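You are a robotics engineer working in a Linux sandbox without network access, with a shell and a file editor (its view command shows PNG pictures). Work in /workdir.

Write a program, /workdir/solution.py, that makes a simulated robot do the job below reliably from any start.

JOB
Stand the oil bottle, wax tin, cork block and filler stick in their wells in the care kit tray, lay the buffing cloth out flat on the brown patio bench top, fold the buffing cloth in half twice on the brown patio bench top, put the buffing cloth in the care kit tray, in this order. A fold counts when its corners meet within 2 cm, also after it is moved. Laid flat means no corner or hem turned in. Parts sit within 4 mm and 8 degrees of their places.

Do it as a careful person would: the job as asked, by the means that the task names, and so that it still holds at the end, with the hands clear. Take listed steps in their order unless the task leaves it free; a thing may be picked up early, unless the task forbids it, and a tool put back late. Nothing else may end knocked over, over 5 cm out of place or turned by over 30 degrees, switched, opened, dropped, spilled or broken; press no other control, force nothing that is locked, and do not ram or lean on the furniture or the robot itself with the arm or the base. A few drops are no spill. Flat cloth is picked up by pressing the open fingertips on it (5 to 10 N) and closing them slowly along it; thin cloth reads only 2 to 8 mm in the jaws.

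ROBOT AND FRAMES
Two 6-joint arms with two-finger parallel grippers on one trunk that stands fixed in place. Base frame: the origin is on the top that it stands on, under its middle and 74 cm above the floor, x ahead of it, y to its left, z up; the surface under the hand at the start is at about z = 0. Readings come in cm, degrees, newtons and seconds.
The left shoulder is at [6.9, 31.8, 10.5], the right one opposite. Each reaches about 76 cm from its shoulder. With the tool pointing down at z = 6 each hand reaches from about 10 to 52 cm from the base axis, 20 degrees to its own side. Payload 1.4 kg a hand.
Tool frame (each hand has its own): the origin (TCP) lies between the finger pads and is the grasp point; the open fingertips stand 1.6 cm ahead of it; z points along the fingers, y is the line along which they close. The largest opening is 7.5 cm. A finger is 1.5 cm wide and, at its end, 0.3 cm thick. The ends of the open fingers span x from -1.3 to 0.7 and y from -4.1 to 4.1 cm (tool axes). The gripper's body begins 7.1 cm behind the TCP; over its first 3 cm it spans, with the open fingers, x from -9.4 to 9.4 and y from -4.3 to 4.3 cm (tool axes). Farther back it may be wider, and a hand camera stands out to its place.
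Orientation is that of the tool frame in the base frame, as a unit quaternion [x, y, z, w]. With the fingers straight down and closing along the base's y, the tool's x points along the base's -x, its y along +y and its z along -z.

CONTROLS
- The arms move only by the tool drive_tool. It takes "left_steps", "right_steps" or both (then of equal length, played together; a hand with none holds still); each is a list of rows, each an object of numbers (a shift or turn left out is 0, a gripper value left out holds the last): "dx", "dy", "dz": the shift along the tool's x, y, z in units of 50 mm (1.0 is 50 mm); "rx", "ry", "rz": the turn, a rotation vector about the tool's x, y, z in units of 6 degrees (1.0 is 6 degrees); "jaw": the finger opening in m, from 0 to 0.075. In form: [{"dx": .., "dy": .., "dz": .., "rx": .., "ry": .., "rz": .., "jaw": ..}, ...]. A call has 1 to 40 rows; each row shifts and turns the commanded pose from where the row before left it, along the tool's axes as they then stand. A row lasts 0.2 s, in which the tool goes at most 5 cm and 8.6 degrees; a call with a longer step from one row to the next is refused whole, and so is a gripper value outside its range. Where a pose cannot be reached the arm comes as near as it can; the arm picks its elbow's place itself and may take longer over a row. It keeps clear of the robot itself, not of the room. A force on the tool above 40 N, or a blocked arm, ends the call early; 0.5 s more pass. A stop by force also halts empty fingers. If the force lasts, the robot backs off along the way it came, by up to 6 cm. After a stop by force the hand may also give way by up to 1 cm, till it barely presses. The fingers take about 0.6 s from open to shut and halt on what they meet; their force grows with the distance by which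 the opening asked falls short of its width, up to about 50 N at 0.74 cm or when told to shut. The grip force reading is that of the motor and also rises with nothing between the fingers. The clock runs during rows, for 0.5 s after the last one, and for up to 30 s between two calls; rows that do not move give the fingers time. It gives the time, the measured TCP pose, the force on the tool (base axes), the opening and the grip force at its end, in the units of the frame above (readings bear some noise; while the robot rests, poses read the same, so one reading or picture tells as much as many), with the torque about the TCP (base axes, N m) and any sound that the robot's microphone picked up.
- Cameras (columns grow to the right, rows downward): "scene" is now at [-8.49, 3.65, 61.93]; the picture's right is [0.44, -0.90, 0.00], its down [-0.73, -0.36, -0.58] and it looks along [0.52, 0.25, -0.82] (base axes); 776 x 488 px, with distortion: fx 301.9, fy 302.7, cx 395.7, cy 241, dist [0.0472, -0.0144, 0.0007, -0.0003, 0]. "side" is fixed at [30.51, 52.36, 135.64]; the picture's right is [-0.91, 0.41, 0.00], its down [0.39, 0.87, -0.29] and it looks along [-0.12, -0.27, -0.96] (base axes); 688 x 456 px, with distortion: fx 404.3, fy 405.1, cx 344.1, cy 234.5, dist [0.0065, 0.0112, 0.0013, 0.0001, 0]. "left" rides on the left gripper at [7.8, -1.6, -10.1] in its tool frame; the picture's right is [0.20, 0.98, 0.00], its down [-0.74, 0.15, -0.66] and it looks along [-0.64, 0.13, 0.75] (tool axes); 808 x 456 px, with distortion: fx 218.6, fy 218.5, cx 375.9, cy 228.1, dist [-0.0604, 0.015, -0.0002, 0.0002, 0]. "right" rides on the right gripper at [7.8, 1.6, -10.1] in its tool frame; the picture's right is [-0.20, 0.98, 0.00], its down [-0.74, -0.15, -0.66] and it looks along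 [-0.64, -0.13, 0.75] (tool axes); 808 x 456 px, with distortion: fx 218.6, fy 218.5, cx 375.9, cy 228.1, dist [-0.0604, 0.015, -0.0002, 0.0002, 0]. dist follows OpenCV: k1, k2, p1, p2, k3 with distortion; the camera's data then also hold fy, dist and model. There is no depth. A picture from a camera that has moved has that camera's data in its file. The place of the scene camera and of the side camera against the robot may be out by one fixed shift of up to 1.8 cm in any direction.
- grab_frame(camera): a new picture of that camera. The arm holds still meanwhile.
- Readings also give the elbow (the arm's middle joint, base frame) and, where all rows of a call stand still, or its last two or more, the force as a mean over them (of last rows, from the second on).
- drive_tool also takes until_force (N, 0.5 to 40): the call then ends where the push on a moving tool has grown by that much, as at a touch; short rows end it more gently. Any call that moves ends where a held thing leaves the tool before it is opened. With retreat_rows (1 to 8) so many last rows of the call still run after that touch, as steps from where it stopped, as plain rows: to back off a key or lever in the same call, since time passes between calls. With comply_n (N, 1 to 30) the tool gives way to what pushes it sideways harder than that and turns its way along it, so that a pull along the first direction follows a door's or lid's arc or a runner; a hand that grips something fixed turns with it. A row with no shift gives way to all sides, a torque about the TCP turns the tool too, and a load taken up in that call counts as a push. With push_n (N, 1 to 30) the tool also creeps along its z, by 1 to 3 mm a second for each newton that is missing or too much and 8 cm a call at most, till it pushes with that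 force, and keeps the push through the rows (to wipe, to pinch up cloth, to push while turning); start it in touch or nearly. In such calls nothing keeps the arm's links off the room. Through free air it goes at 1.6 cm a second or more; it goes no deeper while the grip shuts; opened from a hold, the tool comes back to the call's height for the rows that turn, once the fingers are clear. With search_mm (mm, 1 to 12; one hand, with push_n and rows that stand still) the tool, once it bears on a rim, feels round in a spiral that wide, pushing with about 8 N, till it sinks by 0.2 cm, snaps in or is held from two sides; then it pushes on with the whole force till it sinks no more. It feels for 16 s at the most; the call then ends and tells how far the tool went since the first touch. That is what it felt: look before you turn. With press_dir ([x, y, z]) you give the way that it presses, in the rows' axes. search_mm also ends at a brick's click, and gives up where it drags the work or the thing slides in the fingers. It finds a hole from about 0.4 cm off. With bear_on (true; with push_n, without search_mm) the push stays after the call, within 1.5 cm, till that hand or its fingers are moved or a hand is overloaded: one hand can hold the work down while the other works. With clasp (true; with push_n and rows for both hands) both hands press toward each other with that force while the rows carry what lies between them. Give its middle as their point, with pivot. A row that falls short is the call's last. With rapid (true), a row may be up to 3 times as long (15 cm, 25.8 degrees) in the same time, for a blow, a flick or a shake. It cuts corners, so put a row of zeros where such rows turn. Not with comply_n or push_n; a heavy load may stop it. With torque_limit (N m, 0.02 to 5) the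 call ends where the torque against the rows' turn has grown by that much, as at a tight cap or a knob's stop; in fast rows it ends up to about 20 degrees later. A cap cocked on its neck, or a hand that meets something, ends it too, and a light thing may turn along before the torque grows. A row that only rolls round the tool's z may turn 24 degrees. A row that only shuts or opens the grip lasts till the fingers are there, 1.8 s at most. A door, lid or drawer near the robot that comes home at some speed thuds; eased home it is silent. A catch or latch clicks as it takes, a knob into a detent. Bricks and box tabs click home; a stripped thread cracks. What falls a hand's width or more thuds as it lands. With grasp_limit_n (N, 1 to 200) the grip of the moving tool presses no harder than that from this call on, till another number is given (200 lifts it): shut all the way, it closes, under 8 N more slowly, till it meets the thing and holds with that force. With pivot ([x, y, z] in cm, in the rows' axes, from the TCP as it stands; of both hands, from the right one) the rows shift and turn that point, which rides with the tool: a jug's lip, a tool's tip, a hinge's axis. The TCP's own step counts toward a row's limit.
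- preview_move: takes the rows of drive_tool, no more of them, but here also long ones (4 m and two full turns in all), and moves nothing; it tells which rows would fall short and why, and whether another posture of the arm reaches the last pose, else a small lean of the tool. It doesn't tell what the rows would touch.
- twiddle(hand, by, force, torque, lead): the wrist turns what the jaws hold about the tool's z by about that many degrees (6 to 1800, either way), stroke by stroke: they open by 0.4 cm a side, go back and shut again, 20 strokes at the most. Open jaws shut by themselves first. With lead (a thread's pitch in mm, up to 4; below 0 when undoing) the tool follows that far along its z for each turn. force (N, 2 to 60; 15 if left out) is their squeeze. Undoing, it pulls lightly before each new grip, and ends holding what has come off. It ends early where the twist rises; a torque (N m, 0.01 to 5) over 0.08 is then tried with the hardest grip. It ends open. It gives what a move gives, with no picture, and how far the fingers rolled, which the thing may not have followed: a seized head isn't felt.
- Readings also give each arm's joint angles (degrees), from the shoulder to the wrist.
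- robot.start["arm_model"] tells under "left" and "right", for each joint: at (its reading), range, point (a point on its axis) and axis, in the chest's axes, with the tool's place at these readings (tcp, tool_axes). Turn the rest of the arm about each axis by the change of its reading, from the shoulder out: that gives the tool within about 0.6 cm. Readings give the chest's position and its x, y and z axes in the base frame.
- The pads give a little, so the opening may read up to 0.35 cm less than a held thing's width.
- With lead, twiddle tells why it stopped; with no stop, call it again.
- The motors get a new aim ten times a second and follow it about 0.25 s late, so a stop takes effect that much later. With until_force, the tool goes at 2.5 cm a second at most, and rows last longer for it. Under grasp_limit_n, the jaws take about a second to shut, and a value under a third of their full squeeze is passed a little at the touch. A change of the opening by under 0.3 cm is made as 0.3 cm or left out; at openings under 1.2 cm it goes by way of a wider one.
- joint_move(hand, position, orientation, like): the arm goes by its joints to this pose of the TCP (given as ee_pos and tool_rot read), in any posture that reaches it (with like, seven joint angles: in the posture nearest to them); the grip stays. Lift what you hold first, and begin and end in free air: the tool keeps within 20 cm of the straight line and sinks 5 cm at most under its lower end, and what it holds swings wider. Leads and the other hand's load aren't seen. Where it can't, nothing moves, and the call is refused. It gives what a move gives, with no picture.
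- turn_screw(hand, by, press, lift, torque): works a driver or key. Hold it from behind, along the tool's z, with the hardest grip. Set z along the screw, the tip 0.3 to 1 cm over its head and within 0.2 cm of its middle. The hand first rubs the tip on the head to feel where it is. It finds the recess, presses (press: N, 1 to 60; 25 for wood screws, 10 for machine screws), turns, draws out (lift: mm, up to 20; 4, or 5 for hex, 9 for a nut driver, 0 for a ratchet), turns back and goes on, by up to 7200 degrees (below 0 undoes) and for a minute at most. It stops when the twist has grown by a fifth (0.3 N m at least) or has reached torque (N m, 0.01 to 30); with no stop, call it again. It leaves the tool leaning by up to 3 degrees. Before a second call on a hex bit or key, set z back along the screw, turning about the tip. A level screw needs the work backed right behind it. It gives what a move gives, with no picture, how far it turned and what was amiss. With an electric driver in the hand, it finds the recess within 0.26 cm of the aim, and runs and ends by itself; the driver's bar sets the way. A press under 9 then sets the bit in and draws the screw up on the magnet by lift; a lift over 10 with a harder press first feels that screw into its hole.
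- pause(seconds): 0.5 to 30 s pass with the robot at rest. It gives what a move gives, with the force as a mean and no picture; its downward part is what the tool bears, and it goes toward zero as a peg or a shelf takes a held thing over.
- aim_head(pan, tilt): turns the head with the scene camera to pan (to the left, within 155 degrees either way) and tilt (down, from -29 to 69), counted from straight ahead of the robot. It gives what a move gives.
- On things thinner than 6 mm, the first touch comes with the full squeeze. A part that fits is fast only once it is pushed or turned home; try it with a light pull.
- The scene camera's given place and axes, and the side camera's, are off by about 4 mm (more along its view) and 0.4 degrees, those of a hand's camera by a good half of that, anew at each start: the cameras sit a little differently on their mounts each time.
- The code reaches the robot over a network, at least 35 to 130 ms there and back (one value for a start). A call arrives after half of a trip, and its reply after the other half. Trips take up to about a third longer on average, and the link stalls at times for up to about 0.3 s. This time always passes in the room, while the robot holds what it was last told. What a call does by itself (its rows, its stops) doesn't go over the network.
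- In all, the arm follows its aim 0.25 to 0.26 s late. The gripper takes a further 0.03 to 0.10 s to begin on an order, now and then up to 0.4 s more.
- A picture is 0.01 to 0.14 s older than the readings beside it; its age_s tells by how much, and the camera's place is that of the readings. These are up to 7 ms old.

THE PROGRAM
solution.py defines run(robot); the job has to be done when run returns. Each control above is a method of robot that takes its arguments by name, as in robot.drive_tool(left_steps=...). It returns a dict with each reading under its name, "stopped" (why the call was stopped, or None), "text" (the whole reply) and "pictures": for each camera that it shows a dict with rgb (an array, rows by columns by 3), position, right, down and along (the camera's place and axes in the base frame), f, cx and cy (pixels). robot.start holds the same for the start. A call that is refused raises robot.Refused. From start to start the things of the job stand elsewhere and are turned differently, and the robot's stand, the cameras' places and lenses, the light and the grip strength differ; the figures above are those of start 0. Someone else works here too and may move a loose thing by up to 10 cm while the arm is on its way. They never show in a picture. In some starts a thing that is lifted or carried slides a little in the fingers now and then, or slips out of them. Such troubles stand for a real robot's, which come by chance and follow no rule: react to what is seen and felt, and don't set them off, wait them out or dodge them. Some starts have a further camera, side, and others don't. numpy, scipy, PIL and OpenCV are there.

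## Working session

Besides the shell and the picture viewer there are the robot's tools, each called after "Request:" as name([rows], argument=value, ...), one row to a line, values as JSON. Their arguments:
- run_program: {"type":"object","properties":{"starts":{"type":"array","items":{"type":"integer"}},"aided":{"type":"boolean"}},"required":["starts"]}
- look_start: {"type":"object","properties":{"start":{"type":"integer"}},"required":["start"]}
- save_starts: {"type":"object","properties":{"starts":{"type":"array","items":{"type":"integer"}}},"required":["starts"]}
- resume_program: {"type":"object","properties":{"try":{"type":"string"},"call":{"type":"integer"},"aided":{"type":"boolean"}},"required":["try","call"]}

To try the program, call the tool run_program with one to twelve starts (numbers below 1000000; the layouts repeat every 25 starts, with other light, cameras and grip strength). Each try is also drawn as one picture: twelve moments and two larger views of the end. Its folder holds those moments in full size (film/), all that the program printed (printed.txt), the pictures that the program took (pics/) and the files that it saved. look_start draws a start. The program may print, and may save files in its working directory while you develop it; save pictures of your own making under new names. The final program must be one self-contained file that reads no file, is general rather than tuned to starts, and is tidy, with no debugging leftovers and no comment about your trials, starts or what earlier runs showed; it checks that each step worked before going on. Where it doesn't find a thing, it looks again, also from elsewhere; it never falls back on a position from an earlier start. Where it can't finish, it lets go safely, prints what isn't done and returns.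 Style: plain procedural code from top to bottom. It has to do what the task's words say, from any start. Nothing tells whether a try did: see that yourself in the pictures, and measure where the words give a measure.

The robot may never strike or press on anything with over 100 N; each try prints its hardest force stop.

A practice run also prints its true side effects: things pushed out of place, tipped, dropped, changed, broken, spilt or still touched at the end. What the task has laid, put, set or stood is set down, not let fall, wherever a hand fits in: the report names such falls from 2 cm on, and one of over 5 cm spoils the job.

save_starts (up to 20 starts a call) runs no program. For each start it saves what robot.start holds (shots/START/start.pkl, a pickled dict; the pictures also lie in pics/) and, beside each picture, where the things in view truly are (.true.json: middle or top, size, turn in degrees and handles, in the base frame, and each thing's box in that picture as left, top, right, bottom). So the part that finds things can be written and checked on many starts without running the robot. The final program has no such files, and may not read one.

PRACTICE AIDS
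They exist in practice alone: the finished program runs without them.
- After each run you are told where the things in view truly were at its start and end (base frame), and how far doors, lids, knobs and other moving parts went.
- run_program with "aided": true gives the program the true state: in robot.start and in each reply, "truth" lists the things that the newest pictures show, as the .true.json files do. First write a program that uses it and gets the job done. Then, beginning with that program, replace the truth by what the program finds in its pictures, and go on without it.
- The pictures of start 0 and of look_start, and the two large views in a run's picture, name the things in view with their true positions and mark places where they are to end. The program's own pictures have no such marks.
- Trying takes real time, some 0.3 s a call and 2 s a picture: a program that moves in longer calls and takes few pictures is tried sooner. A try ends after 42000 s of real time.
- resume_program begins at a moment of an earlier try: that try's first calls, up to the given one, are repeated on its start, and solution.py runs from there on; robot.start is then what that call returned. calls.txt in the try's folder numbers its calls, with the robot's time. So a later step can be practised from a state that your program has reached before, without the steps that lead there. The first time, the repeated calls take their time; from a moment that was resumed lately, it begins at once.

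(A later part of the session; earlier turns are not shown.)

```bash
cd /workdir; cat dev/src/00_head.py dev/src/10_geometry.py dev/src/20_hand.py dev/src/40_motion.py
```

```text
"""Stock the care kit tray: stand four parts in their wells, then flatten, fold and stow the cloth.

Lengths are in cm and angles in degrees, in the robot's base frame unless said otherwise.
"""
import itertools
import math
from types import SimpleNamespace

import cv2
import numpy as np
from scipy.optimize import least_squares
from scipy.spatial.transform import Rotation

HANDS = ("left", "right")
UP = np.array([0.0, 0.0, 1.0])
DOWN = np.diag([-1.0, 1.0, -1.0])

# The arms: pan, shoulder, elbow, wrist pitch, wrist side and roll.
ARM_BASE = {"left": np.array([6.0, 30.0, 10.5]), "right": np.array([6.0, -30.0, 10.5])}
SHOULDER_OUT, UPPER_ARM, WRIST_LINK = 2.0, 26.4, 7.4
FOREARM = np.array([24.5, 0.0, 6.0])
TOOL_OFFSET = np.array([4.4, 0.0, 16.63])
FINGERTIP = np.array([0.1, 0.0, 1.6])
JOINT_LOW = np.array([-148.0, -88.0, -68.0, -178.0, -88.0, -118.0])
JOINT_HIGH = np.array([148.0, 118.0, 57.0, -2.0, 88.0, 118.0])
FRICTION_LAG = np.array([0.37, 1.12, 0.86, 0.78, 0.7, 0.74])
STIFFNESS = np.array([80.0, 80.0, 80.0, 10.0, 10.0, 10.0])
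# How far out an arm may be: its joints' zeros, its base's place, and its camera's place and aim.
ERROR_SPREAD = np.array([1.5, 1.5, 2.0, 2.5, 2.5, 4.0] + [2.0] * 3 + [0.15] * 3 + [0.3] * 3)
# Tool poses from which a hand's camera sees the tray: offset from the tray, pitch, side tilt and roll.
CALIBRATION_VIEWS = {
    "left": (((0, 4, 20), 22, 0, 0), ((12, -4, 19), 27, 0, 0), ((8, 8, 19), 22, 0, -40),
             ((-2, -12, 20), 25, 0, 50), ((-6, 0, 18), 15, 20, 0)),
    "right": (((0, -14, 22), 35, 0, 0), ((-10, -14, 20), 22, 0, 0), ((-12, -8, 22), 30, 0, -40),
              ((6, -20, 20), 27, 0, 50), ((6, -24, 24), 35, 30, 40)),
}

# The tray, in its own frame: the origin is under its middle, x points to the rack with the wells.
TRAY_HALF, TRAY_HEIGHT, TRAY_FLOOR, RACK_TOP = (16.5, 12.8), 3.6, 0.6, 2.3
BAY_CENTRE, BAY_HALF = np.array([-3.93, 0.0]), (11.94, 12.17)
RACK_CENTRE, RACK_HALF = np.array([12.2, 0.0]), (3.67, 12.17)
TRAY_WALLS = (((-16.19, 0), (0.31, 12.8)), ((8.27, 0), (0.26, 12.8)), ((16.19, 0), (0.31, 12.8)),
              ((0, -12.49), (16.5, 0.31)), ((0, 12.49), (16.5, 0.31)))

# Colours against the bench's, as logarithms (brightness when lit from above, red over green, green over blue),
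# and how loosely they hold: steel mirrors what is round it.
AMBER, BROWN, BLACK = (-0.1, 0.2, 0.3, 1), (-0.1, 0.02, 0.13, 1), (-0.35, -0.25, -0.25, 1)
STEEL, YELLOW, CORK = (0.15, -0.22, -0.12, 2.2), (0.31, -0.07, 0.7, 1), (0.25, -0.03, 0.11, 1)
GREY, GREEN, ORANGE = (0.5, -0.19, -0.17, 1), (0.1, -0.3, -0.16, 1), (0.24, 0.02, 0.16, 1)
SHADE = np.array([-0.75, 0.07, 0.06])
# The parts in the order of the job. A size is a radius or two half sides; grip is how far above the foot
# the fingers end; sure is the score from which a sighting counts.
# A profile runs from the foot to the top's middle: share of the size, height, colour from there on.
PARTS = (
    SimpleNamespace(name="oil bottle", size=(1.95,), height=10.4, grip=4.0, sure=0.95, well=(2.08,), seat=np.array([12.28, -8.85]),
                    profile=((1, 0, BROWN), (1, 7.25, AMBER), (0.59, 8.55, BLACK), (0.59, 10.4, BLACK), (0, 10.4, None))),
    SimpleNamespace(name="wax tin", size=(2.7,), height=3.8, grip=2.05, sure=1.0, well=(2.83,), seat=np.array([12.28, -2.23]),
                    profile=((1, 0, STEEL), (1, 3.8, None), (0.91, 3.8, YELLOW), (0, 3.8, None))),
    SimpleNamespace(name="cork block", size=(2.8, 1.8), height=3.8, grip=2.05, sure=1.25, well=(2.95, 1.95), seat=np.array([12.28, 5.02]),
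                    profile=((1, 0, CORK), (1, 3.8, CORK), (0, 3.8, None))),
    SimpleNamespace(name="filler stick", size=(0.9,), height=6.8, grip=4.3, sure=1.05, well=(1.03,), seat=np.array([12.28, 9.84]),
                    profile=((1, 0, GREY), (1, 2.0, GREEN), (1, 4.35, ORANGE), (1, 6.8, ORANGE), (0, 6.8, None))),
)
GRIP_FORCE, GRIP_SLACK, RELEASE_SLACK = 40.0, 2.4, 1.0
CLOTH_SIDE, PINCH_OPENING = 35.0, 4.0
# --------------------------------------------------------------------------- geometry


def rot(vector):
    """Rotation matrix of a rotation vector in degrees."""
    return cv2.Rodrigues(np.radians(np.asarray(vector, float)))[0]


def rotvec(matrix):
    """Rotation vector, in degrees, of a rotation matrix."""
    return np.degrees(cv2.Rodrigues(np.ascontiguousarray(matrix, float))[0].ravel())


def rot_x(angle):
    c, s = math.cos(math.radians(angle)), math.sin(math.radians(angle))
    return np.array([[1, 0, 0], [0, c, -s], [0, s, c]])


def rot_y(angle):
    c, s = math.cos(math.radians(angle)), math.sin(math.radians(angle))
    return np.array([[c, 0, s], [0, 1, 0], [-s, 0, c]])


def rot_z(angle):
    c, s = math.cos(math.radians(angle)), math.sin(math.radians(angle))
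    return np.array([[c, -s, 0], [s, c, 0], [0, 0, 1]])


def attitude(yaw, pitch=0.0):
    """Tool axes with level jaws, the fingers tipped from straight down towards the heading yaw."""
    return rot_z(yaw) @ rot_y(-pitch) @ DOWN


def norm(vector):
    return float(np.linalg.norm(vector))


def unit(vector):
    return np.asarray(vector, float) / max(norm(vector), 1e-9)


def heading(vector):
    return math.degrees(math.atan2(vector[1], vector[0]))


def direction(angle):
    return np.array([math.cos(math.radians(angle)), math.sin(math.radians(angle))])


def wrap(angle, period=360.0):
    return (angle + period / 2) % period - period / 2


def at_height(point, z):
    return np.array([point[0], point[1], z], float)


def compose(a, b):
    """Poses are pairs of position and axes; this is pose b, given in frame a, in a's parent frame."""
    return a[0] + a[1] @ b[0], a[1] @ b[1]


def invert(pose):
    return -pose[1].T @ pose[0], pose[1].T


def nudge(pose, change):
    """The pose shifted by change[:3] and turned by change[3:], both in the parent's axes."""
    return pose[0] + change[:3], rot(change[3:6]) @ pose[1]


def blend(a, b, share):
    return a[0] + (b[0] - a[0]) * share, a[1] @ rot(rotvec(a[1].T @ b[1]) * share)


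def place_points(pose, points):
    return np.asarray(points) @ pose[1].T + pose[0]


def grid_points(xs, ys, cell, z=0.0):
    """A level grid of points; x grows with the rows and y with the columns."""
    x, y = np.mgrid[xs[0]:xs[1] + cell / 2:cell, ys[0]:ys[1] + cell / 2:cell]
    return np.stack([x, y, np.full(x.shape, float(z))], -1)


# --------------------------------------------------------------------------- arm model


def tip_pose(point, axes):
    """The tool's pose with the fingertips at a point."""
    return np.asarray(point, float) - axes @ FINGERTIP, axes


def tip_of(pose):
    return pose[0] + pose[1] @ FINGERTIP


def chain(hand, q):
    """Elbow, wrist and tool pose for the joint angles (all zero: upper arm upright, tool down)."""
    axes = rot_z(q[0])
    point = ARM_BASE[hand] + axes[:, 0] * SHOULDER_OUT
    axes = axes @ rot_y(q[1])
    elbow = point + axes[:, 2] * UPPER_ARM
    axes = axes @ rot_y(q[2])
    wrist = elbow + axes @ FOREARM
    axes = axes @ rot_y(q[3])
    point = wrist - axes[:, 2] * WRIST_LINK
    axes = axes @ rot_x(q[4]) @ rot_z(q[5]) @ DOWN
    return elbow, wrist, (point + axes @ TOOL_OFFSET, axes)


def forward(hand, q):
    return chain(hand, q)[2]


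def inverse(hand, pose):
    """Joint angles for a tool pose, or None beyond the arm's length."""
    point = pose[0] - pose[1] @ TOOL_OFFSET - ARM_BASE[hand]
    pan = heading(point)
    m = rot_z(-pan) @ pose[1] @ DOWN
    pitch = math.atan2(m[0, 2], m[2, 2])
    out = math.hypot(point[0], point[1]) - SHOULDER_OUT + WRIST_LINK * math.sin(pitch)
    up = point[2] + WRIST_LINK * math.cos(pitch)
    fore = math.hypot(FOREARM[0], FOREARM[2])
    cosine = (out ** 2 + up ** 2 - UPPER_ARM ** 2 - fore ** 2) / (2 * UPPER_ARM * fore)
    if abs(cosine) > 1:
        return None
    bend = math.acos(cosine)
    shoulder = math.atan2(out, up) - math.atan2(fore * math.sin(bend), UPPER_ARM + fore * cosine)
    elbow = bend - math.atan2(FOREARM[0], FOREARM[2])
    side, roll = -math.asin(max(-1.0, min(1.0, m[1, 2]))), math.atan2(m[1, 0], m[1, 1])
    return np.r_[pan, np.degrees([shoulder, elbow, pitch - shoulder - elbow, side, roll])]


def true_pose(job, hand, q, errors=None):
    """Where the tool really is at these joint readings, by the calibration."""
    errors = job.errors[hand] if errors is None else errors
    position, axes = forward(hand, q + errors[:6])
    return position + errors[6:9], axes


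def camera_pose(job, hand, q, errors=None):
    errors = job.errors[hand] if errors is None else errors
    return compose(true_pose(job, hand, q, errors), nudge(job.mount[hand], errors[9:15]))


def joint_low(height):
    """The joints' lower limits for a tool at this height; high up, the arm mustn't be quite stretched."""
    return JOINT_LOW + (0, 0, np.clip((height - 14) / 2.5, 0, 12), 0, 0, 0)


def joints_for(job, hand, pose, margin=2.5):
    """The joint readings at which the tool really has this pose, or None if it can't get there."""
    q = inverse(hand, (pose[0] - job.errors[hand][6:9], pose[1]))
    if q is None:
        return None
    q = q - job.errors[hand][:6]
    return q if np.all(q > joint_low(pose[0][2]) + margin) and np.all(q < JOINT_HIGH - margin) else None


# --------------------------------------------------------------------------- cameras


def given_pose(picture):
    u, _, v = np.linalg.svd(np.array([picture["right"], picture["down"], picture["along"]]).T)
    return np.array(picture["position"], float), u @ v


def make_view(picture):
    """A picture with its lens and its camera's pose."""
    return SimpleNamespace(
        rgb=np.ascontiguousarray(picture["rgb"]), pose=given_pose(picture), given=given_pose(picture),
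        focal=np.array([picture["f"], picture.get("fy", picture["f"])]),
        centre=np.array([picture["cx"], picture["cy"]]),
        dist=np.array(picture.get("dist", np.zeros(5)), float), hidden=np.zeros(picture["rgb"].shape[:2], bool))


def project(view, points, pose=None):
    """Pixel positions of points; those behind the camera land far outside the picture."""
    position, axes = pose or view.pose
    local = (np.asarray(points, float) - position) @ axes
    depth = np.maximum(local[..., 2], 1e-3)
    x, y = local[..., 0] / depth, local[..., 1] / depth
    k1, k2, p1, p2, k3 = view.dist
    r2 = np.minimum(x * x + y * y, 4 if k2 < 0 else 9)
    gain = 1 + r2 * (k1 + r2 * (k2 + r2 * k3))
    u = x * gain + 2 * p1 * x * y + p2 * (r2 + 2 * x * x)
    v = y * gain + 2 * p2 * x * y + p1 * (r2 + 2 * y * y)
    return np.stack([u, v], -1) * view.focal + view.centre


def rays(view, pixels):
    pixels = np.asarray(pixels, float)
    matrix = np.array([[view.focal[0], 0, view.centre[0]], [0, view.focal[1], view.centre[1]], [0, 0, 1]])
    flat = cv2.undistortPointsIter(pixels.reshape(-1, 1, 2), matrix, view.dist, None, None, (3, 30, 1e-5))
    return np.concatenate([flat.reshape(pixels.shape), np.ones(pixels.shape[:-1] + (1,))], -1) @ view.pose[1].T


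def on_plane(view, pixels, z):
    """The points at height z that the pixels show."""
    ray = rays(view, pixels)
    return view.pose[0] + ray * ((z - view.pose[0][2]) / np.minimum(ray[..., 2], -1e-3))[..., None]


def sample(image, pixels, outside=0.0):
    """Interpolated values of a float image at an array of pixel positions."""
    pixels = np.asarray(pixels, np.float32)
    count = pixels.size // 2
    flat = np.zeros((count // 1024 + 1, 1024, 2), np.float32)
    flat.reshape(-1, 2)[:count] = np.clip(pixels.reshape(-1, 2), -1e4, 1e4)
    values = cv2.remap(image, flat, None, cv2.INTER_LINEAR, borderValue=(outside,) * 3)
    return values.reshape(-1, *image.shape[2:])[:count].reshape(pixels.shape[:-1] + image.shape[2:])


def visible(view, pixels):
    """Which pixels lie in the picture and aren't behind the robot's own hand."""
    return sample(view.hidden.astype(np.float32), pixels, 1.0) < 0.01


def smooth(view, sigma):
    return cv2.GaussianBlur(view.rgb.astype(np.float32), (0, 0), sigma)


def find_edges(view, image, points, tangents, normals, signs, reach):
    """Search across each model edge for the step in the image that it should make.

    The image rises along the normal where the sign is 1 and falls where it is -1; with several
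    channels, the strongest step of any kind counts. Gives the indices of the edges that were found,
    their pixels and the unit normals in the picture.
    """
    pixels = project(view, points)
    along = project(view, points + 0.02 * tangents) - pixels
    across = np.c_[-along[:, 1], along[:, 0]] / (np.linalg.norm(along, axis=1)[:, None] + 1e-12)
    across *= np.sign(((project(view, points + 0.02 * normals) - pixels) * across).sum(1))[:, None]
    usable = np.flatnonzero((signs != 0) & visible(view, pixels + 3 * across) & visible(view, pixels - 3 * across))
    offsets = np.arange(-reach - 0.5, reach + 0.51, 0.25)
    profile = sample(image, pixels[usable, None] + offsets[:, None] * across[usable, None])
    slope = profile[:, 4:] - profile[:, :-4]
    slope = np.linalg.norm(slope, axis=2) if slope.ndim == 3 else slope * signs[usable, None]
    offsets = offsets[2:-2]
    best = np.argmax(slope * np.exp(-0.5 * (offsets / reach) ** 2), axis=1)
    inner, row = np.clip(best, 1, len(offsets) - 2), np.arange(len(usable))
    before, peak, after = slope[row, inner - 1], slope[row, inner], slope[row, inner + 1]
    shift = offsets[inner] + 0.25 * np.clip((before - after) / (2 * (before - 2 * peak + after) - 1e-6), -1, 1)
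    good = (best == inner) & (peak > 2)
    found = usable[good]
    return found, pixels[found] + shift[good, None] * across[found], across[found]
# --------------------------------------------------------------------------- the hand's shape


def box_corners(xs, ys, zs):
    return np.array([(x, y, z) for x in xs for y in ys for z in zs], float)


def finger_corners(side, opening):
    """The corners of a finger in the tool's frame: four at its tip, then four at its root."""
    inner = side * opening / 2
    return np.r_[box_corners((-1.2, 0.6), (inner, inner + side * 0.35), (1.6,)),
                 box_corners((-6.2, 1.8), (inner, inner + side * 2.1), (-6.6,))]


def hide_hand(view, mount, opening):
    """Mark the pixels that show the camera's own gripper."""
    body = box_corners((-9.4, 1.2), (-6.0, 6.0), (-7.1, -9.0))
    mask = np.zeros(view.hidden.shape, np.uint8)
    for corners in (finger_corners(1, opening), finger_corners(-1, opening), body):
        cv2.fillConvexPoly(mask, cv2.convexHull(project(view, corners, mount).astype(np.int32)), 1)
    view.hidden = cv2.dilate(mask, np.ones((17, 17))) > 0
    view.hidden[int(project(view, body, mount)[:, 1].min()) + 40:] = True


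def hand_points(job, hand, opening):
    """Points all over the fingers, what they hold, the gripper's body and its camera, in the tool's frame."""
    points = [job.load[hand], box_corners(np.linspace(-9.4, 1.2, 7), np.linspace(-4.8, 4.8, 7), (-7.1, -10.0, -13.0)),
              box_corners((-8.0, -4.4, -0.8), (-3.5, 0.0, 3.5), (-16.0, -19.0)),
< truncated lines 341-343 >
..._corners(side, opening).reshape(2, 4, 3)
        for share in np.linspace(0, 1, 8):
            level = tip + (root - tip) * share
            points += [level, (level[:2] + level[2:]) / 2]
    return np.concatenate(points)


def distance_to(thing, points):
    """How far points are from a thing: a cylinder or a box, with its pose at the middle of its foot."""
    local = (points - thing.pose[0]) @ thing.pose[1]
    if len(thing.size) == 1:
        beyond = np.stack([np.linalg.norm(local[..., :2], axis=-1) - thing.size[0],
                           np.abs(local[..., 2] - thing.height / 2) - thing.height / 2], -1)
    else:
        beyond = np.abs(local) - (*thing.size, thing.height)
    return np.linalg.norm(np.maximum(beyond, 0), axis=-1) + np.minimum(beyond.max(-1), 0)


def obstacles(job):
    """The camera's pole, the arms' feet, the tray's walls and the parts as far as they are known, these with a berth."""
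    things = [SimpleNamespace(pose=(at_height(centre, 0), np.eye(3)), size=(radius,), height=height) for centre, radius, height in (
        ((0, 0), 2.5, 70.0), ((0, 0), 5.0, 14.0), (ARM_BASE["left"], 5.4, 17.0), (ARM_BASE["right"], 5.4, 17.0))]
    things += [SimpleNamespace(pose=compose(job.tray, (at_height(centre, 0), np.eye(3))), size=half, height=TRAY_HEIGHT)
               for centre, half in TRAY_WALLS if job.tray]
    return things + [SimpleNamespace(pose=job.places[part.name], size=np.add(part.size, 0.4), height=part.height + 0.5)
                     for part in PARTS if part.name in job.places]


def clearance(job, hand, poses, opening):
    """The least distance between the hand and the things around, for each of these poses."""
    points = hand_points(job, hand, opening)
    may_touch = (points[:, 2] > -3) & (np.arange(len(points)) >= len(job.load[hand]))
    points = np.array([place_points(pose, points) for pose in poses])
    return np.min([points[:, ~may_touch, 2].min(1)] + [distance_to(thing, points).min(1) for thing in obstacles(job)], axis=0)


def arm_gap(job, q):
    """The room between the two arms at these joint angles."""
    clouds = []
    for hand in HANDS:
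        elbow, wrist, pose = chain(hand, q[hand])
        spine = np.r_[np.linspace(elbow, wrist, 7), np.linspace(wrist, place_points(pose, (-4.4, 0, -11)), 5)]
        ends = place_points(pose, [job.mount[hand][0], (0, 0, 0), (-2, 0, -4)])
        clouds.append((np.r_[spine, ends], np.r_[[5.0] * 9, [6.5] * 3, 3.0, 3.0, 4.5]))
    (a, radii_a), (b, radii_b) = clouds
    return (np.linalg.norm(a[:, None] - b, axis=-1) - radii_a[:, None] - radii_b).min()
# --------------------------------------------------------------------------- moving


class Trouble(Exception):
    """A step didn't go as planned; its text says how."""


def read_pose(reading, hand):
    return np.array(reading[hand + "_ee_pos"], float), Rotation.from_quat(reading[hand + "_tool_rot"]).as_matrix()


def note(job, reading):
    """Keep the readings of a reply."""
    job.reading = reading
    for hand, side in zip(HANDS, (-1, 1)):
        j = reading[hand + "_joint angles"]
        job.q[hand] = np.array([side * j[0], j[1], j[3] - 90, j[4] - 90, -side * (j[5] - 90), -side * j[6]])


def tool(job, hand):
    return true_pose(job, hand, job.q[hand])


def width(job, hand):
    return job.reading[hand + "_width"]


def reachable(job, hand, pose):
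    return joints_for(job, hand, pose) is not None


def row_between(a, b):
    shift, turn = a[1].T @ (b[0] - a[0]) / 5, rotvec(a[1].T @ b[1]) / 6
    return dict(zip(("dx", "dy", "dz", "rx", "ry", "rz"), np.r_[shift, turn].tolist()))


def steps_between(a, b, step, turn):
    return max(norm(b[0] - a[0]) / step, norm(rotvec(a[1].T @ b[1])) / turn)


def drive(job, rows, **options):
    """Play rows; a call that is stopped or falls short leaves the arms commanded to where they are."""
    note(job, job.robot.drive_tool(**{hand + "_steps": steps for hand, steps in rows.items()}, **options))
    problem = job.reading["stopped"] or next((line for line in job.reading["text"].splitlines() if "out of reach" in line), None)
    if problem:
        job.command.update({hand: read_pose(job.reading, hand) for hand in rows})
        raise Trouble(problem)


def send(job, commands, jaws=None, **options):
    """Play equally long lists of commanded poses, splitting the steps that are too long for a row.

    jaws gives a hand's opening, or a list of openings for its steps.
    """
    rows = {hand: [] for hand in commands}
    openings = {hand: np.atleast_1d(opening) for hand, opening in (jaws or {}).items()}
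    for k, poses in enumerate(zip(*commands.values())):
        pieces = 1 + int(max(steps_between(job.command[hand], pose, 4.8, 8.3) for hand, pose in zip(commands, poses)))
        for hand, pose in zip(commands, poses):
            between = [blend(job.command[hand], pose, piece / pieces) for piece in range(pieces + 1)]
            rows[hand] += [row_between(a, b) for a, b in zip(between, between[1:])]
            job.command[hand] = pose
            if k < len(openings.get(hand, ())):
                rows[hand][-pieces]["jaw"] = min(float(openings[hand][k]), 7.5) / 100
    for first in range(0, len(next(iter(rows.values()))), 40):
        drive(job, {hand: rows[hand][first:first + 40] for hand in rows}, **options)


def give(hand, q, force):
    """How far the soft joints give way when the fingertips bear down with a force."""
    tips = [tip_of(forward(hand, q + 0.1 * step))[2] for step in np.r_[np.zeros((1, 6)), np.eye(6)]]
    return np.degrees(force * np.degrees((np.array(tips[1:]) - tips[0]) / 0.1) / 100 / STIFFNESS)


def keeps_apart(job, paths):
    """Whether the arms stay clear of each other along these paths, or at least come no nearer than they are."""
    least = min(0.8, arm_gap(job, job.q) - 0.3)
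    return all(arm_gap(job, {**job.q, **dict(zip(paths, step))}) > least for step in zip(*paths.values()))


def follow(job, paths, jaws=None, forces=None, **options):
    """Take the joints through equally long paths, each command leading by the joint's friction.

    forces tells for each hand and step how hard the fingertips are to bear down.
    """
    if not keeps_apart(job, paths):
        raise Trouble("the arms would meet")
    commands = {}
    for hand, path in paths.items():
        previous, commanded = job.q[hand], inverse(hand, job.command[hand])
        lead = 0 if commanded is None else np.clip(commanded - previous, -FRICTION_LAG, FRICTION_LAG)
        commands[hand] = []
        for k, q in enumerate(path):
            aim = q - give(hand, q, forces[hand][k]) if forces else q
            moves = np.abs(aim - previous) > 0.04
            lead, previous = np.where(moves, np.sign(aim - previous) * FRICTION_LAG, lead), np.where(moves, aim, previous)
            commands[hand].append(forward(hand, aim + lead))
    send(job, commands, jaws, **options)


def learn_drift(job, hand, q, share=0.25):
    """After a free move to these joint angles, correct what the arm is believed to be commanded to."""
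    wanted, reached = forward(hand, q), forward(hand, job.q[hand])
    miss = np.r_[reached[0] - wanted[0], rotvec(reached[1] @ wanted[1].T)]
    job.command[hand] = nudge(job.command[hand], miss * max(share, 0.8 * (norm(miss[:3]) > 0.6)))
    return norm(miss[:3])


def eased(length):
    """Shares of a way of so many full steps, with shorter steps at both ends."""
    speeds = np.r_[0.35, 0.7, np.ones(max(0, math.ceil(length - 1.8))), 0.6, 0.3] if length > 1 else np.ones(2)
    return np.cumsum(speeds) / speeds.sum()


def must_reach(job, hand, pose):
    q = joints_for(job, hand, pose, -8)
    if q is None:
        raise Trouble(f"the {hand} hand can't reach {pose[0].round(1)}")
    return np.clip(q, JOINT_LOW, JOINT_HIGH)


def glide(job, routes, step=2.5, jaws=None):
    """Move the hands in straight lines through their routes' poses, in step with each other."""
    routes = {hand: [tool(job, hand), *route] for hand, route in routes.items()}
    legs = np.max([[steps_between(a, b, step, 6) + 1e-6 for a, b in zip(route, route[1:])] for route in routes.values()], axis=0)
    marks = np.interp(eased(legs.sum()) * legs.sum(), np.r_[0, np.cumsum(legs)], np.arange(len(legs) + 1))
    places = [(min(int(mark), len(legs) - 1), mark) for mark in marks]
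    follow(job, {hand: [must_reach(job, hand, blend(route[leg], route[leg + 1], mark - leg)) for leg, mark in places]
                 for hand, route in routes.items()}, jaws)


def joint_paths(job, routes, step=3.5):
    """Paths that turn each joint evenly from one pose of a route to the next, in step with each other."""
    stops = {hand: np.array([job.q[hand], *(must_reach(job, hand, pose) for pose in route)]) for hand, route in routes.items()}
    legs = 1e-6
    for hand, qs in stops.items():
        poses = [[forward(hand, q) for q in np.linspace(a, b, 5)] for a, b in zip(qs, qs[1:])]
        legs = np.maximum(legs, [4 * max(steps_between(a, b, step, 7) for a, b in zip(leg, leg[1:])) for leg in poses])
    marks = eased(legs.sum()) * legs.sum()
    return {hand: np.array([np.interp(marks, np.r_[0, np.cumsum(legs)], joint) for joint in qs.T]).T
            for hand, qs in stops.items()}


def raised(job, hand, pose, height):
    """The pose lifted straight up till the fingertips are at least at that height."""
    tip = tip_of(pose)
    return pose if tip[2] >= height else nearest_pose(job, hand, at_height(tip, height), pose[1], joints_for(job, hand, pose))


def spare_room(job, hand, path, opening):
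    """By how much a path clears everything beyond the berth that is wanted; that is less near its two ends."""
    poses = [true_pose(job, hand, q) for q in (job.q[hand], *path)]
    tips, room = np.array([tip_of(pose) for pose in poses]), clearance(job, hand, poses, opening)
    spare = []
    for values, wanted in ((room, 2.5), (tips[:, 2], 6.0)):
        allowed = [values[end] - 0.3 + 0.4 * np.linalg.norm(tips[:, :2] - tips[end, :2], axis=1) for end in (0, -1)]
        spare.append((values - np.minimum(wanted, np.min(allowed, axis=0))).min())
    return min(spare)


def travel(job, goals, jaws=None):
    """Take the hands to their goals through free air, going as high as it takes to clear everything."""
    options = []
    for height in (0, 8, 10.5, 13, 16, 20, 25, 30):
        paths = joint_paths(job, {hand: [raised(job, hand, pose, height * share) for pose, share in (
            (tool(job, hand), 0.5), (tool(job, hand), 1), (goal, 1), (goal, 0.5), (goal, 0))] for hand, goal in goals.items()})
        options.append((min(spare_room(job, hand, path, max(width(job, hand), (jaws or {}).get(hand, 0)))
                            for hand, path in paths.items()), paths))
        if options[-1][0] >= 0:
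            break
    spare, paths = max(options, key=lambda option: option[0])
    if spare < -1.2:
        raise Trouble("there is no free way for the hand")
    if len(goals) == 2 and not keeps_apart(job, paths):
        for hand in HANDS if keeps_apart(job, {"left": paths["left"]}) else HANDS[::-1]:
            travel(job, {hand: goals[hand]}, jaws and {hand: jaws[hand]})
        return
    follow(job, paths, jaws)
    if max(learn_drift(job, hand, path[-1]) for hand, path in paths.items()) > 3.5:
        raise Trouble("a hand didn't get to its place")


def carry(job, routes, axes=None, step=2.5):
    """Move the fingertips in straight lines through points, the tools keeping as near as they can to these axes."""
    poses = {hand: [] for hand in routes}
    for hand, route in routes.items():
        start, q = tool(job, hand), job.q[hand]
        points = np.array([tip_of(start), *route], float)
        for along in np.arange(1, 3 * len(route) + 1) / 3:
            tip = np.array([np.interp(along, np.arange(len(points)), values) for values in points.T])
            wanted = blend(start, (start[0], axes[hand]), min(1.0, along / min(2, len(route))))[1] if axes else start[1]
            poses[hand].append(nearest_pose(job, hand, tip, wanted, q))
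            q = must_reach(job, hand, poses[hand][-1])
    follow(job, joint_paths(job, poses, step))


def come_to(job, goals, step=1.5):
    """Go straight to poses nearby, let the arms settle and learn how far they fall short."""
    glide(job, {hand: [pose] for hand, pose in goals.items()}, step)
    note(job, job.robot.pause(seconds=0.5))
    for hand, pose in goals.items():
        learn_drift(job, hand, must_reach(job, hand, pose), 0.5)


def set_jaws(job, openings, **options):
    """Open or shut the fingers of still hands through these lists of openings."""
    drive(job, {hand: [{"jaw": min(opening, 7.5) / 100} for opening in steps] for hand, steps in openings.items()}, **options)


def bearing(hand, point):
    return heading(point[:2] - ARM_BASE[hand][:2])


def within_reach(job, hand, pose, margin=4.0):
    """The pose, with the tool tipped outward by as little as it takes for the arm to get there."""
    axis = -rot_z(bearing(hand, pose[0]))[:, 1]
    for tip in np.arange(0, 100, 1.5):
        tipped = pose[0], rot(axis * tip) @ pose[1]
        if joints_for(job, hand, tipped, margin) is not None:
            return tipped
    raise Trouble(f"the {hand} hand can't reach {pose[0].round(1)}")


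def nearest_pose(job, hand, tip, axes, q=None):
    """The pose with the fingertips at a point whose axes come as near to these as the arm allows."""
    if joints_for(job, hand, tip_pose(tip, axes), 7) is not None:
        return tip_pose(tip, axes)
    low, high = joint_low(tip[2] + 1.6) + 7, JOINT_HIGH - 7
    q = np.array([bearing(hand, tip), 20, -10, -60, 0, 0]) if q is None else np.clip(q, low + 0.1, high - 0.1)

    def misfit(q):
        pose = true_pose(job, hand, q)
        out = (pose[0] - pose[1] @ TOOL_OFFSET - ARM_BASE[hand])[:2] @ direction(q[0])
        return np.r_[(tip_of(pose) - tip) * 60, rotvec(pose[1] @ axes.T), 30 * max(0, 5 - out)]

    pose = true_pose(job, hand, least_squares(misfit, q, bounds=(low, high), max_nfev=40, ftol=1e-4).x)
    if norm(tip_of(pose) - tip) > 0.5:
        raise Trouble(f"the {hand} hand can't reach {np.round(tip, 1)}")
    return pose


def easy_pose(job, hand, point, roll=0.0, pitch=0.0):
    """The tool at a point, tipped outward by that pitch or as much more as it takes to get there."""
    point = np.asarray(point, float)
    return within_reach(job, hand, (point, rot_z(bearing(hand, point)) @ rot_y(-pitch) @ rot_z(roll) @ DOWN))


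def rest_pose(job, hand, angle=None):
    """Raised and turned outward, clear of the work and of the scene camera's view of it."""
    angle = (55 if hand == "left" else -70) if angle is None else angle
    return easy_pose(job, hand, at_height(ARM_BASE[hand][:2] + 30 * direction(angle), 24), pitch=30)


def park(job, hands=HANDS):
    away = {hand: rest_pose(job, hand) for hand in hands if norm(rest_pose(job, hand)[0] - tool(job, hand)[0]) > 3}
    if away:
        travel(job, away)
```

```bash
cd /workdir; sed -n 24,36p dev/src/20_hand.py; cat dev/src/70_cloth.py dev/src/72_pinch.py
```

```text
def hand_points(job, hand, opening):
    """Points all over the fingers, what they hold, the gripper's body and its camera, in the tool's frame."""
    points = [job.load[hand], box_corners(np.linspace(-9.4, 1.2, 7), np.linspace(-4.8, 4.8, 7), (-7.1, -10.0, -13.0)),
              box_corners((-8.0, -4.4, -0.8), (-3.5, 0.0, 3.5), (-16.0, -19.0)),
              job.mount[hand][0] + box_corners(*[(-1.7, 0.0, 1.7)] * 3)]
    for side in (-1, 1):
        tip, root = finger_corners(side, opening).reshape(2, 4, 3)
        for share in np.linspace(0, 1, 8):
            level = tip + (root - tip) * share
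            points += [level, (level[:2] + level[2:]) / 2]
    return np.concatenate(points)

# --------------------------------------------------------------------------- seeing the cloth


def yellowness(view):
    """Near 1 on the cloth, near 0 on wood and on white."""
    r, g, b = cv2.split(smooth(view, 0.7))
    return np.clip(((g - b) / (g + b + 12) - 0.2) / 0.24, 0, 1) * np.clip((g / (r + 3) - 0.56) / 0.08, 0, 1)


def cloth_shape(job, view, z=0.2, cell=0.2):
    """The largest yellow patch, the tin aside, mapped on the level z, or None. Its outline runs anticlockwise."""
    tin = PARTS[1]
    hide_part(view, tin, seat_pose(job, tin))
    ground = grid_points((-25, 75), (-75, 100), cell, z)
    mask = sample(yellowness(view) * ~view.hidden, project(view, ground)) > 0.5
    mask = cv2.morphologyEx(mask.astype(np.uint8), cv2.MORPH_OPEN, np.ones((3, 3)))
    mask = cv2.morphologyEx(mask, cv2.MORPH_CLOSE, np.ones((5, 5)))
    contour = max(cv2.findContours(mask, cv2.RETR_EXTERNAL, cv2.CHAIN_APPROX_NONE)[0], key=cv2.contourArea, default=None)
    if contour is None or cv2.contourArea(contour) * cell ** 2 < 40:
        return None
    mask = cv2.drawContours(np.zeros_like(mask), [contour], 0, 1, -1)
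    points = ground[mask > 0][:, :2]
    return SimpleNamespace(outline=ground[contour[:, 0, 1], contour[:, 0, 0], :2], points=points, middle=points.mean(0),
                           cover=len(points) * (cell / CLOTH_SIDE) ** 2, cell=cell, origin=ground[0, 0, :2], level=z,
                           depth=cv2.distanceTransform(mask, cv2.DIST_L2, 5) * cell)


def depth_in(shape, points):
    """How far points lie inside the shape's outline."""
    return sample(shape.depth, ((points - shape.origin) / shape.cell)[..., ::-1])


def see_cloth(job):
    """Get the arms out of the way and look for the cloth: on the bench first, then to the sides."""
    park(job)
    shape = cloth_shape(job, look_towards(job, (36, -18)))
    if shape and shape.middle[1] < 25:
        return shape
    travel(job, {"left": rest_pose(job, "left", 0)})
    for place in ((10, 60), (30, 40), (30, -45)):
        shape = cloth_shape(job, look_towards(job, place))
        if shape:
            return shape
    raise Trouble("the cloth isn't in sight")


def hem_pixels(view, yellow, points, normals, reach):
    """Which of these points of an outline have the cloth's edge within reach along their normals, and the edge's pixels."""
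    pixels = project(view, points[:, None] + np.linspace(-reach, reach, 41)[:, None] * normals[:, None])
    inside = sample(yellow, pixels) > 0.5
    found = visible(view, pixels).all(1) & inside[:, :2].all(1) & ~inside[:, -2:].any(1)
    return found, project(view, points + ((inside.mean(1) - 0.5) * 2 * reach)[:, None] * normals)[found]


def aiming_error(job, hand, shape):
    """How far the fingertips truly are from where they are reckoned, by the cloth's outline in the hand's picture."""
    view, tip = look(job, hand), tip_of(tool(job, hand))
    reckoned, yellow, change = view.pose, yellowness(view), np.zeros(6)
    along = np.roll(shape.outline, -4, 0) - np.roll(shape.outline, 4, 0)
    normals = np.c_[along[:, 1], -along[:, 0], np.zeros(len(along))] / (np.linalg.norm(along, axis=1)[:, None] + 1e-9)
    points = np.c_[shape.outline, np.full(len(along), shape.level)]
    near = np.flatnonzero(np.linalg.norm(points - tip, axis=1) < 27)[::4]
    for reach in (2.4, 1.4, 1.0):
        found, pixels = hem_pixels(view, yellow, points[near], normals[near], reach)
        if found.sum() < 8:
            return np.zeros(3)
        seen, facing = points[near[found]], normals[near[found]]

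        def misfit(change):
            view.pose = nudge(reckoned, change)
            off = ((on_plane(view, pixels, shape.level) - seen) * facing).sum(1)
            return np.r_[off / (0.15 + np.linalg.norm(seen - tip, axis=1) / 70), change / (0.5, 0.5, 0.2, 0.3, 0.3, 0.5)]

        change = least_squares(misfit, change, loss="soft_l1", max_nfev=15).x
        view.pose = nudge(reckoned, change)
    error = compose(view.pose, compose(invert(reckoned), (tip, np.eye(3))))[0] - tip
    job.trace("aim", hand, error, change[3:], found.sum(), round(np.median(np.abs(misfit(change))), 1))
    return at_height(error, 0)


def sharp_corners(outline, most=125):
    """Indices of the points where an outline turns a corner of at most so many degrees."""
    ahead, behind = np.roll(outline, -18, 0) - outline, np.roll(outline, 18, 0) - outline
    angles = np.degrees(np.arctan2(ahead[:, 0] * behind[:, 1] - ahead[:, 1] * behind[:, 0], (ahead * behind).sum(1))) % 360
    angles += np.arange(len(angles)) * 1e-6
    least = np.min([np.roll(angles, shift) for shift in range(-15, 16)], axis=0)
    return np.flatnonzero((angles == least) & (angles < most))


def stretches(outline, corners, first, way):
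    """Stretches of an outline from one of its corners, one way round: where each ends, how far it bows, and if at a corner."""
    order = (first + way * np.arange(len(outline) // 2)) % len(outline)
    points = outline[order] - outline[first]
    lengths = np.linalg.norm(points, axis=1) + 1e-9
    bows = np.tril(np.abs(points[:, None, 0] * points[:, 1] - points[:, None, 1] * points[:, 0]) / lengths[:, None]).max(1)
    ends = {*np.flatnonzero(np.isin(order, corners)), *(np.argmax(lengths > length) for length in (21, 24.5, 28, 31.5))}
    return [(outline[order[end]], bows[end], order[end] in corners) for end in ends if 19 < lengths[end] < CLOTH_SIDE + 3]


def four_sides(shape):
    """The quadrilateral that fits a shape: its corners, anticlockwise from the far left, the sides that follow them,
    and how much cloth is missing at each corner."""
    centre, size, angle = cv2.minAreaRect(shape.outline.astype(np.float32))
    corners = cv2.boxPoints((centre, size, angle)).astype(float)
    turn = wrap(angle, 90)
    corners = corners[np.argsort([(heading(corner - centre) - turn) % 360 for corner in corners])]
    for band in (4.0, 2.0, 1.2):
        lines = []
        for a, b in zip(corners, np.roll(corners, -1, 0)):
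            along, out = (shape.outline - a) @ unit(b - a) / norm(b - a), (shape.outline - a) @ direction(heading(b - a) - 90)
            points = shape.outline[(np.abs(along - 0.5) < 0.42) & (np.abs(out) < band)]
            dx, dy, x, y = cv2.fitLine(np.r_[points, [a, b]].astype(np.float32), cv2.DIST_L1, 0, 0.01, 0.01).ravel()
            lines.append((-dy, dx, dy * x - dx * y))
        crossings = np.cross(np.roll(lines, 1, 0), lines)
        corners = crossings[:, :2] / crossings[:, 2:]
    gaps = np.linalg.norm(shape.points - corners[:, None], axis=-1).min(1)
    return SimpleNamespace(corners=corners, sides=np.linalg.norm(np.roll(corners, -1, 0) - corners, axis=1), gaps=gaps)
# --------------------------------------------------------------------------- pinching the cloth


def pinch_pose(job, hand, point, yaw, room=1.2):
    """The most upright clear pose with level fingertips on a point and the tool turned to a heading, or None."""
    level = float(ground_level(job, at_height(point, 0)))
    for pitch in sorted(range(-36, 41, 4), key=lambda pitch: abs(pitch - 1)):
        poses = [tip_pose(at_height(point, level + z), attitude(yaw, pitch)) for z in (0, 4)]
        if all(joints_for(job, hand, pose, 6) is not None for pose in poses) and clearance(job, hand, poses, 5).min() > room:
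            return poses[0]
    return None


def pinch_near(job, hand, shape, target, yaw, margin, skews):
    """The cost and pose of the best pinch near a point of the outline, with both fingertips well on the cloth.

    skews gives the cost of each turn of the tool away from the heading yaw.
    """
    points = shape.points[np.linalg.norm(shape.points - target, axis=1) < 8]
    options = []
    for skew, cost in skews.items():
        across = direction(yaw + skew + 90) * PINCH_OPENING / 2
        fits = np.min([depth_in(shape, points + side * across) for side in (-1, 0, 1)], axis=0) > margin
        if fits.any():
            point = points[np.argmin(np.linalg.norm(points - target, axis=1) + 100 * ~fits)]
            pose = pinch_pose(job, hand, point, yaw + skew)
            if pose:
                failures = sum(norm(point - spot) < 2.5 for spot in job.failed_spots)
                options.append((cost + norm(point - target) + 5 * (1 + pose[1][2, 2]) + 4 * failures, pose))
    return min(options, key=lambda option: option[0], default=(math.inf, None))


def yaw_of(pose):
    return wrap(heading(pose[1][:, 1]) - 90)


def press(job, spots, forces, heights=(1.2, 0.7, 0.3, 0.1), shares=(0.2, 0.5, 0.8, 1)):
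    """Bring the fingertips down at these poses and bear down with growing shares of these forces."""
    follow(job, {hand: [must_reach(job, hand, above(pose, z)) for z in (*heights, *[0.1] * len(shares))] for hand, pose in spots.items()},
           forces={hand: np.r_[np.zeros(len(heights)), shares] * forces[hand] for hand in spots})


def shut_along(job, spots, forces, opening):
    """Close the pressed fingertips slowly to an opening; should the call be stopped, press again and go on."""
    for _ in range(6):
        steps = 1 + int(max(width(job, hand) - opening for hand in spots) / 0.45)
        try:
            return set_jaws(job, {hand: np.linspace(width(job, hand), opening, steps + 1)[1:] if opening else [0] * 3
                                  for hand in spots}, grasp_limit_n=200)
        except Trouble:
            press(job, spots, forces, (), (0.6, 1))


def pinch(job, spots, forces):
    """Press the open fingertips on the cloth at these poses and close them along it, easing off for the last squeeze."""
    press(job, spots, forces)
    shut_along(job, spots, forces, 1.3)
    forces = dict.fromkeys(spots, job.ease)
    press(job, spots, forces, (), (1, 1))
    shut_along(job, spots, forces, 0)


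def holds_cloth(job, hand):
    return 0.185 < width(job, hand) < 3


def let_go(job, hands, opening=PINCH_OPENING, rise=6.0):
    """Open the fingers and lift them off the cloth."""
    set_jaws(job, {hand: [opening] for hand in hands})
    carry(job, {hand: [tip_of(tool(job, hand)) + rise * UP] for hand in hands}, step=2)


def stroke(job, spots, shifts, jaws=None):
    """Press the fingertips lightly on the cloth at these poses and slide them along the bench."""
    paths = {}
    for hand, pose in spots.items():
        poses = [pose] + [nearest_pose(job, hand, tip_of(pose) + at_height(share * shifts[hand], 0.1), pose[1], job.q[hand])
                          for share in np.linspace(0.2, 1, 5)]
        last = np.argmin(np.r_[clearance(job, hand, poses[1:], PINCH_OPENING + 0.5), 0] > 0.9)
        paths[hand] = [must_reach(job, hand, poses[min(k, last)]) for k in range(1, 6)]
    follow(job, paths, jaws, dict.fromkeys(paths, [3.0] * 5))
    carry(job, {hand: [tip_of(tool(job, hand)) + 6 * UP] for hand in spots}, step=2)


def take(job, shape, spots, aim=True):
    """Pinch the cloth at these poses; a hand that comes up empty tries again a little further in."""
    job.failed_spots += [tip_of(pose)[:2] for pose in spots.values()]
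    travel(job, {hand: above(pose, 4) for hand, pose in spots.items()}, dict.fromkeys(spots, PINCH_OPENING))
    if aim:
        note(job, job.robot.pause(seconds=0.5))
        spots = {hand: (pose[0] - aiming_error(job, hand, shape), pose[1]) for hand, pose in spots.items()}
    for attempt in range(1, 4):
        come_to(job, {hand: above(pose, 1.6) for hand, pose in spots.items()})
        pinch(job, spots, dict.fromkeys(spots, 7.0))
        spots = {hand: (pose[0] + at_height(0.6 * unit(shape.middle - tip_of(pose)[:2]), 0), pose[1])
                 for hand, pose in spots.items() if not holds_cloth(job, hand)}
        if not spots:
            return
        let_go(job, spots, PINCH_OPENING + 0.4 * attempt, 3.5)
    raise Trouble("the fingers don't get hold of the cloth")


def landing_pose(job, hand, point, yaw):
    """A clear pose with level fingertips on a point, turned from this heading by as little as the arm needs."""
    for turn in sorted(range(-112, 113, 8), key=abs):
        pose = pinch_pose(job, hand, point, yaw + turn, 1.5)
        if pose:
            return pose
    raise Trouble(f"the {hand} hand can't get down at {np.round(point, 1)}")


def lay_start(landing, way, height, swing=0.0):
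    """Where the fingertips wait before they lay the cloth along a way that ends at the landing pose."""
    return tip_of(landing) + at_height(swing * unit(way) - way, height + swing / 4)


def draw_down(job, landings, way, height, swing=0.0):
    """Draw the hanging cloth down along the bench; a swing back first makes its lower edge land further behind."""
    shares, levels = np.array([(0, 0.11, 0.4, 0.69, 0.89, 0.99, 1), (1, 0.91, 0.74, 0.54, 0.3, 0.1, 0)])
    curve = np.c_[np.outer(shares - 1, way), np.maximum(levels * height, 1.5)]
    lengths = np.r_[0, np.cumsum(np.linalg.norm(np.diff(curve, axis=0), axis=1))]
    marks = np.r_[np.arange(0 if swing else 2, lengths[-1] - 4, 3.9), lengths[-1] - np.array([3.5, 1.6, 0.5, 0])]
    offsets = [at_height(share * swing * unit(way) - way, height + swing / 4) for share in (0.62, 0.24) if swing]
    offsets += list(np.array([np.interp(marks, lengths, values) for values in curve.T]).T)
    paths = {}
    for hand, landing in landings.items():
        start, paths[hand] = tool(job, hand), [job.q[hand]]
        for offset, share in zip(offsets, np.clip((np.arange(len(offsets)) - 1) / (len(offsets) - 4), 0, 1)):
            pose = nearest_pose(job, hand, tip_of(landing) + offset, blend(start, landing, share)[1], paths[hand][-1])
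            paths[hand].append(must_reach(job, hand, pose))
    follow(job, {hand: path[1:] for hand, path in paths.items()})


def put_cloth_down(job):
    """After a mishap, lower what the hands may still hold, beside the tray or where they are, and get them clear."""
    for _ in range(4):
        tips = {hand: tip_of(tool(job, hand)) for hand in HANDS}
        high = {hand: tip for hand, tip in tips.items() if width(job, hand) < 3 and tip[2] > 6}
        try:
            if high:
                middle = np.mean(list(high.values()), axis=0)
                shift = at_height((36, -20) if len(high) == 2 or "right" in high else (30, left_lane(job) - 8), middle[2]) - middle
                shift *= middle[1] < 40
                carry(job, {hand: [tip + shift, at_height(tip + shift, 4)] for hand, tip in high.items()},
                      {hand: attitude(bearing(hand, tip + shift), 20) for hand, tip in high.items()})
            low = [hand for hand in HANDS if width(job, hand) < 3 or tip_of(tool(job, hand))[2] < 3]
            return let_go(job, low) if low else None
        except Trouble:
            pass
    set_jaws(job, {hand: [PINCH_OPENING] for hand in HANDS})
```

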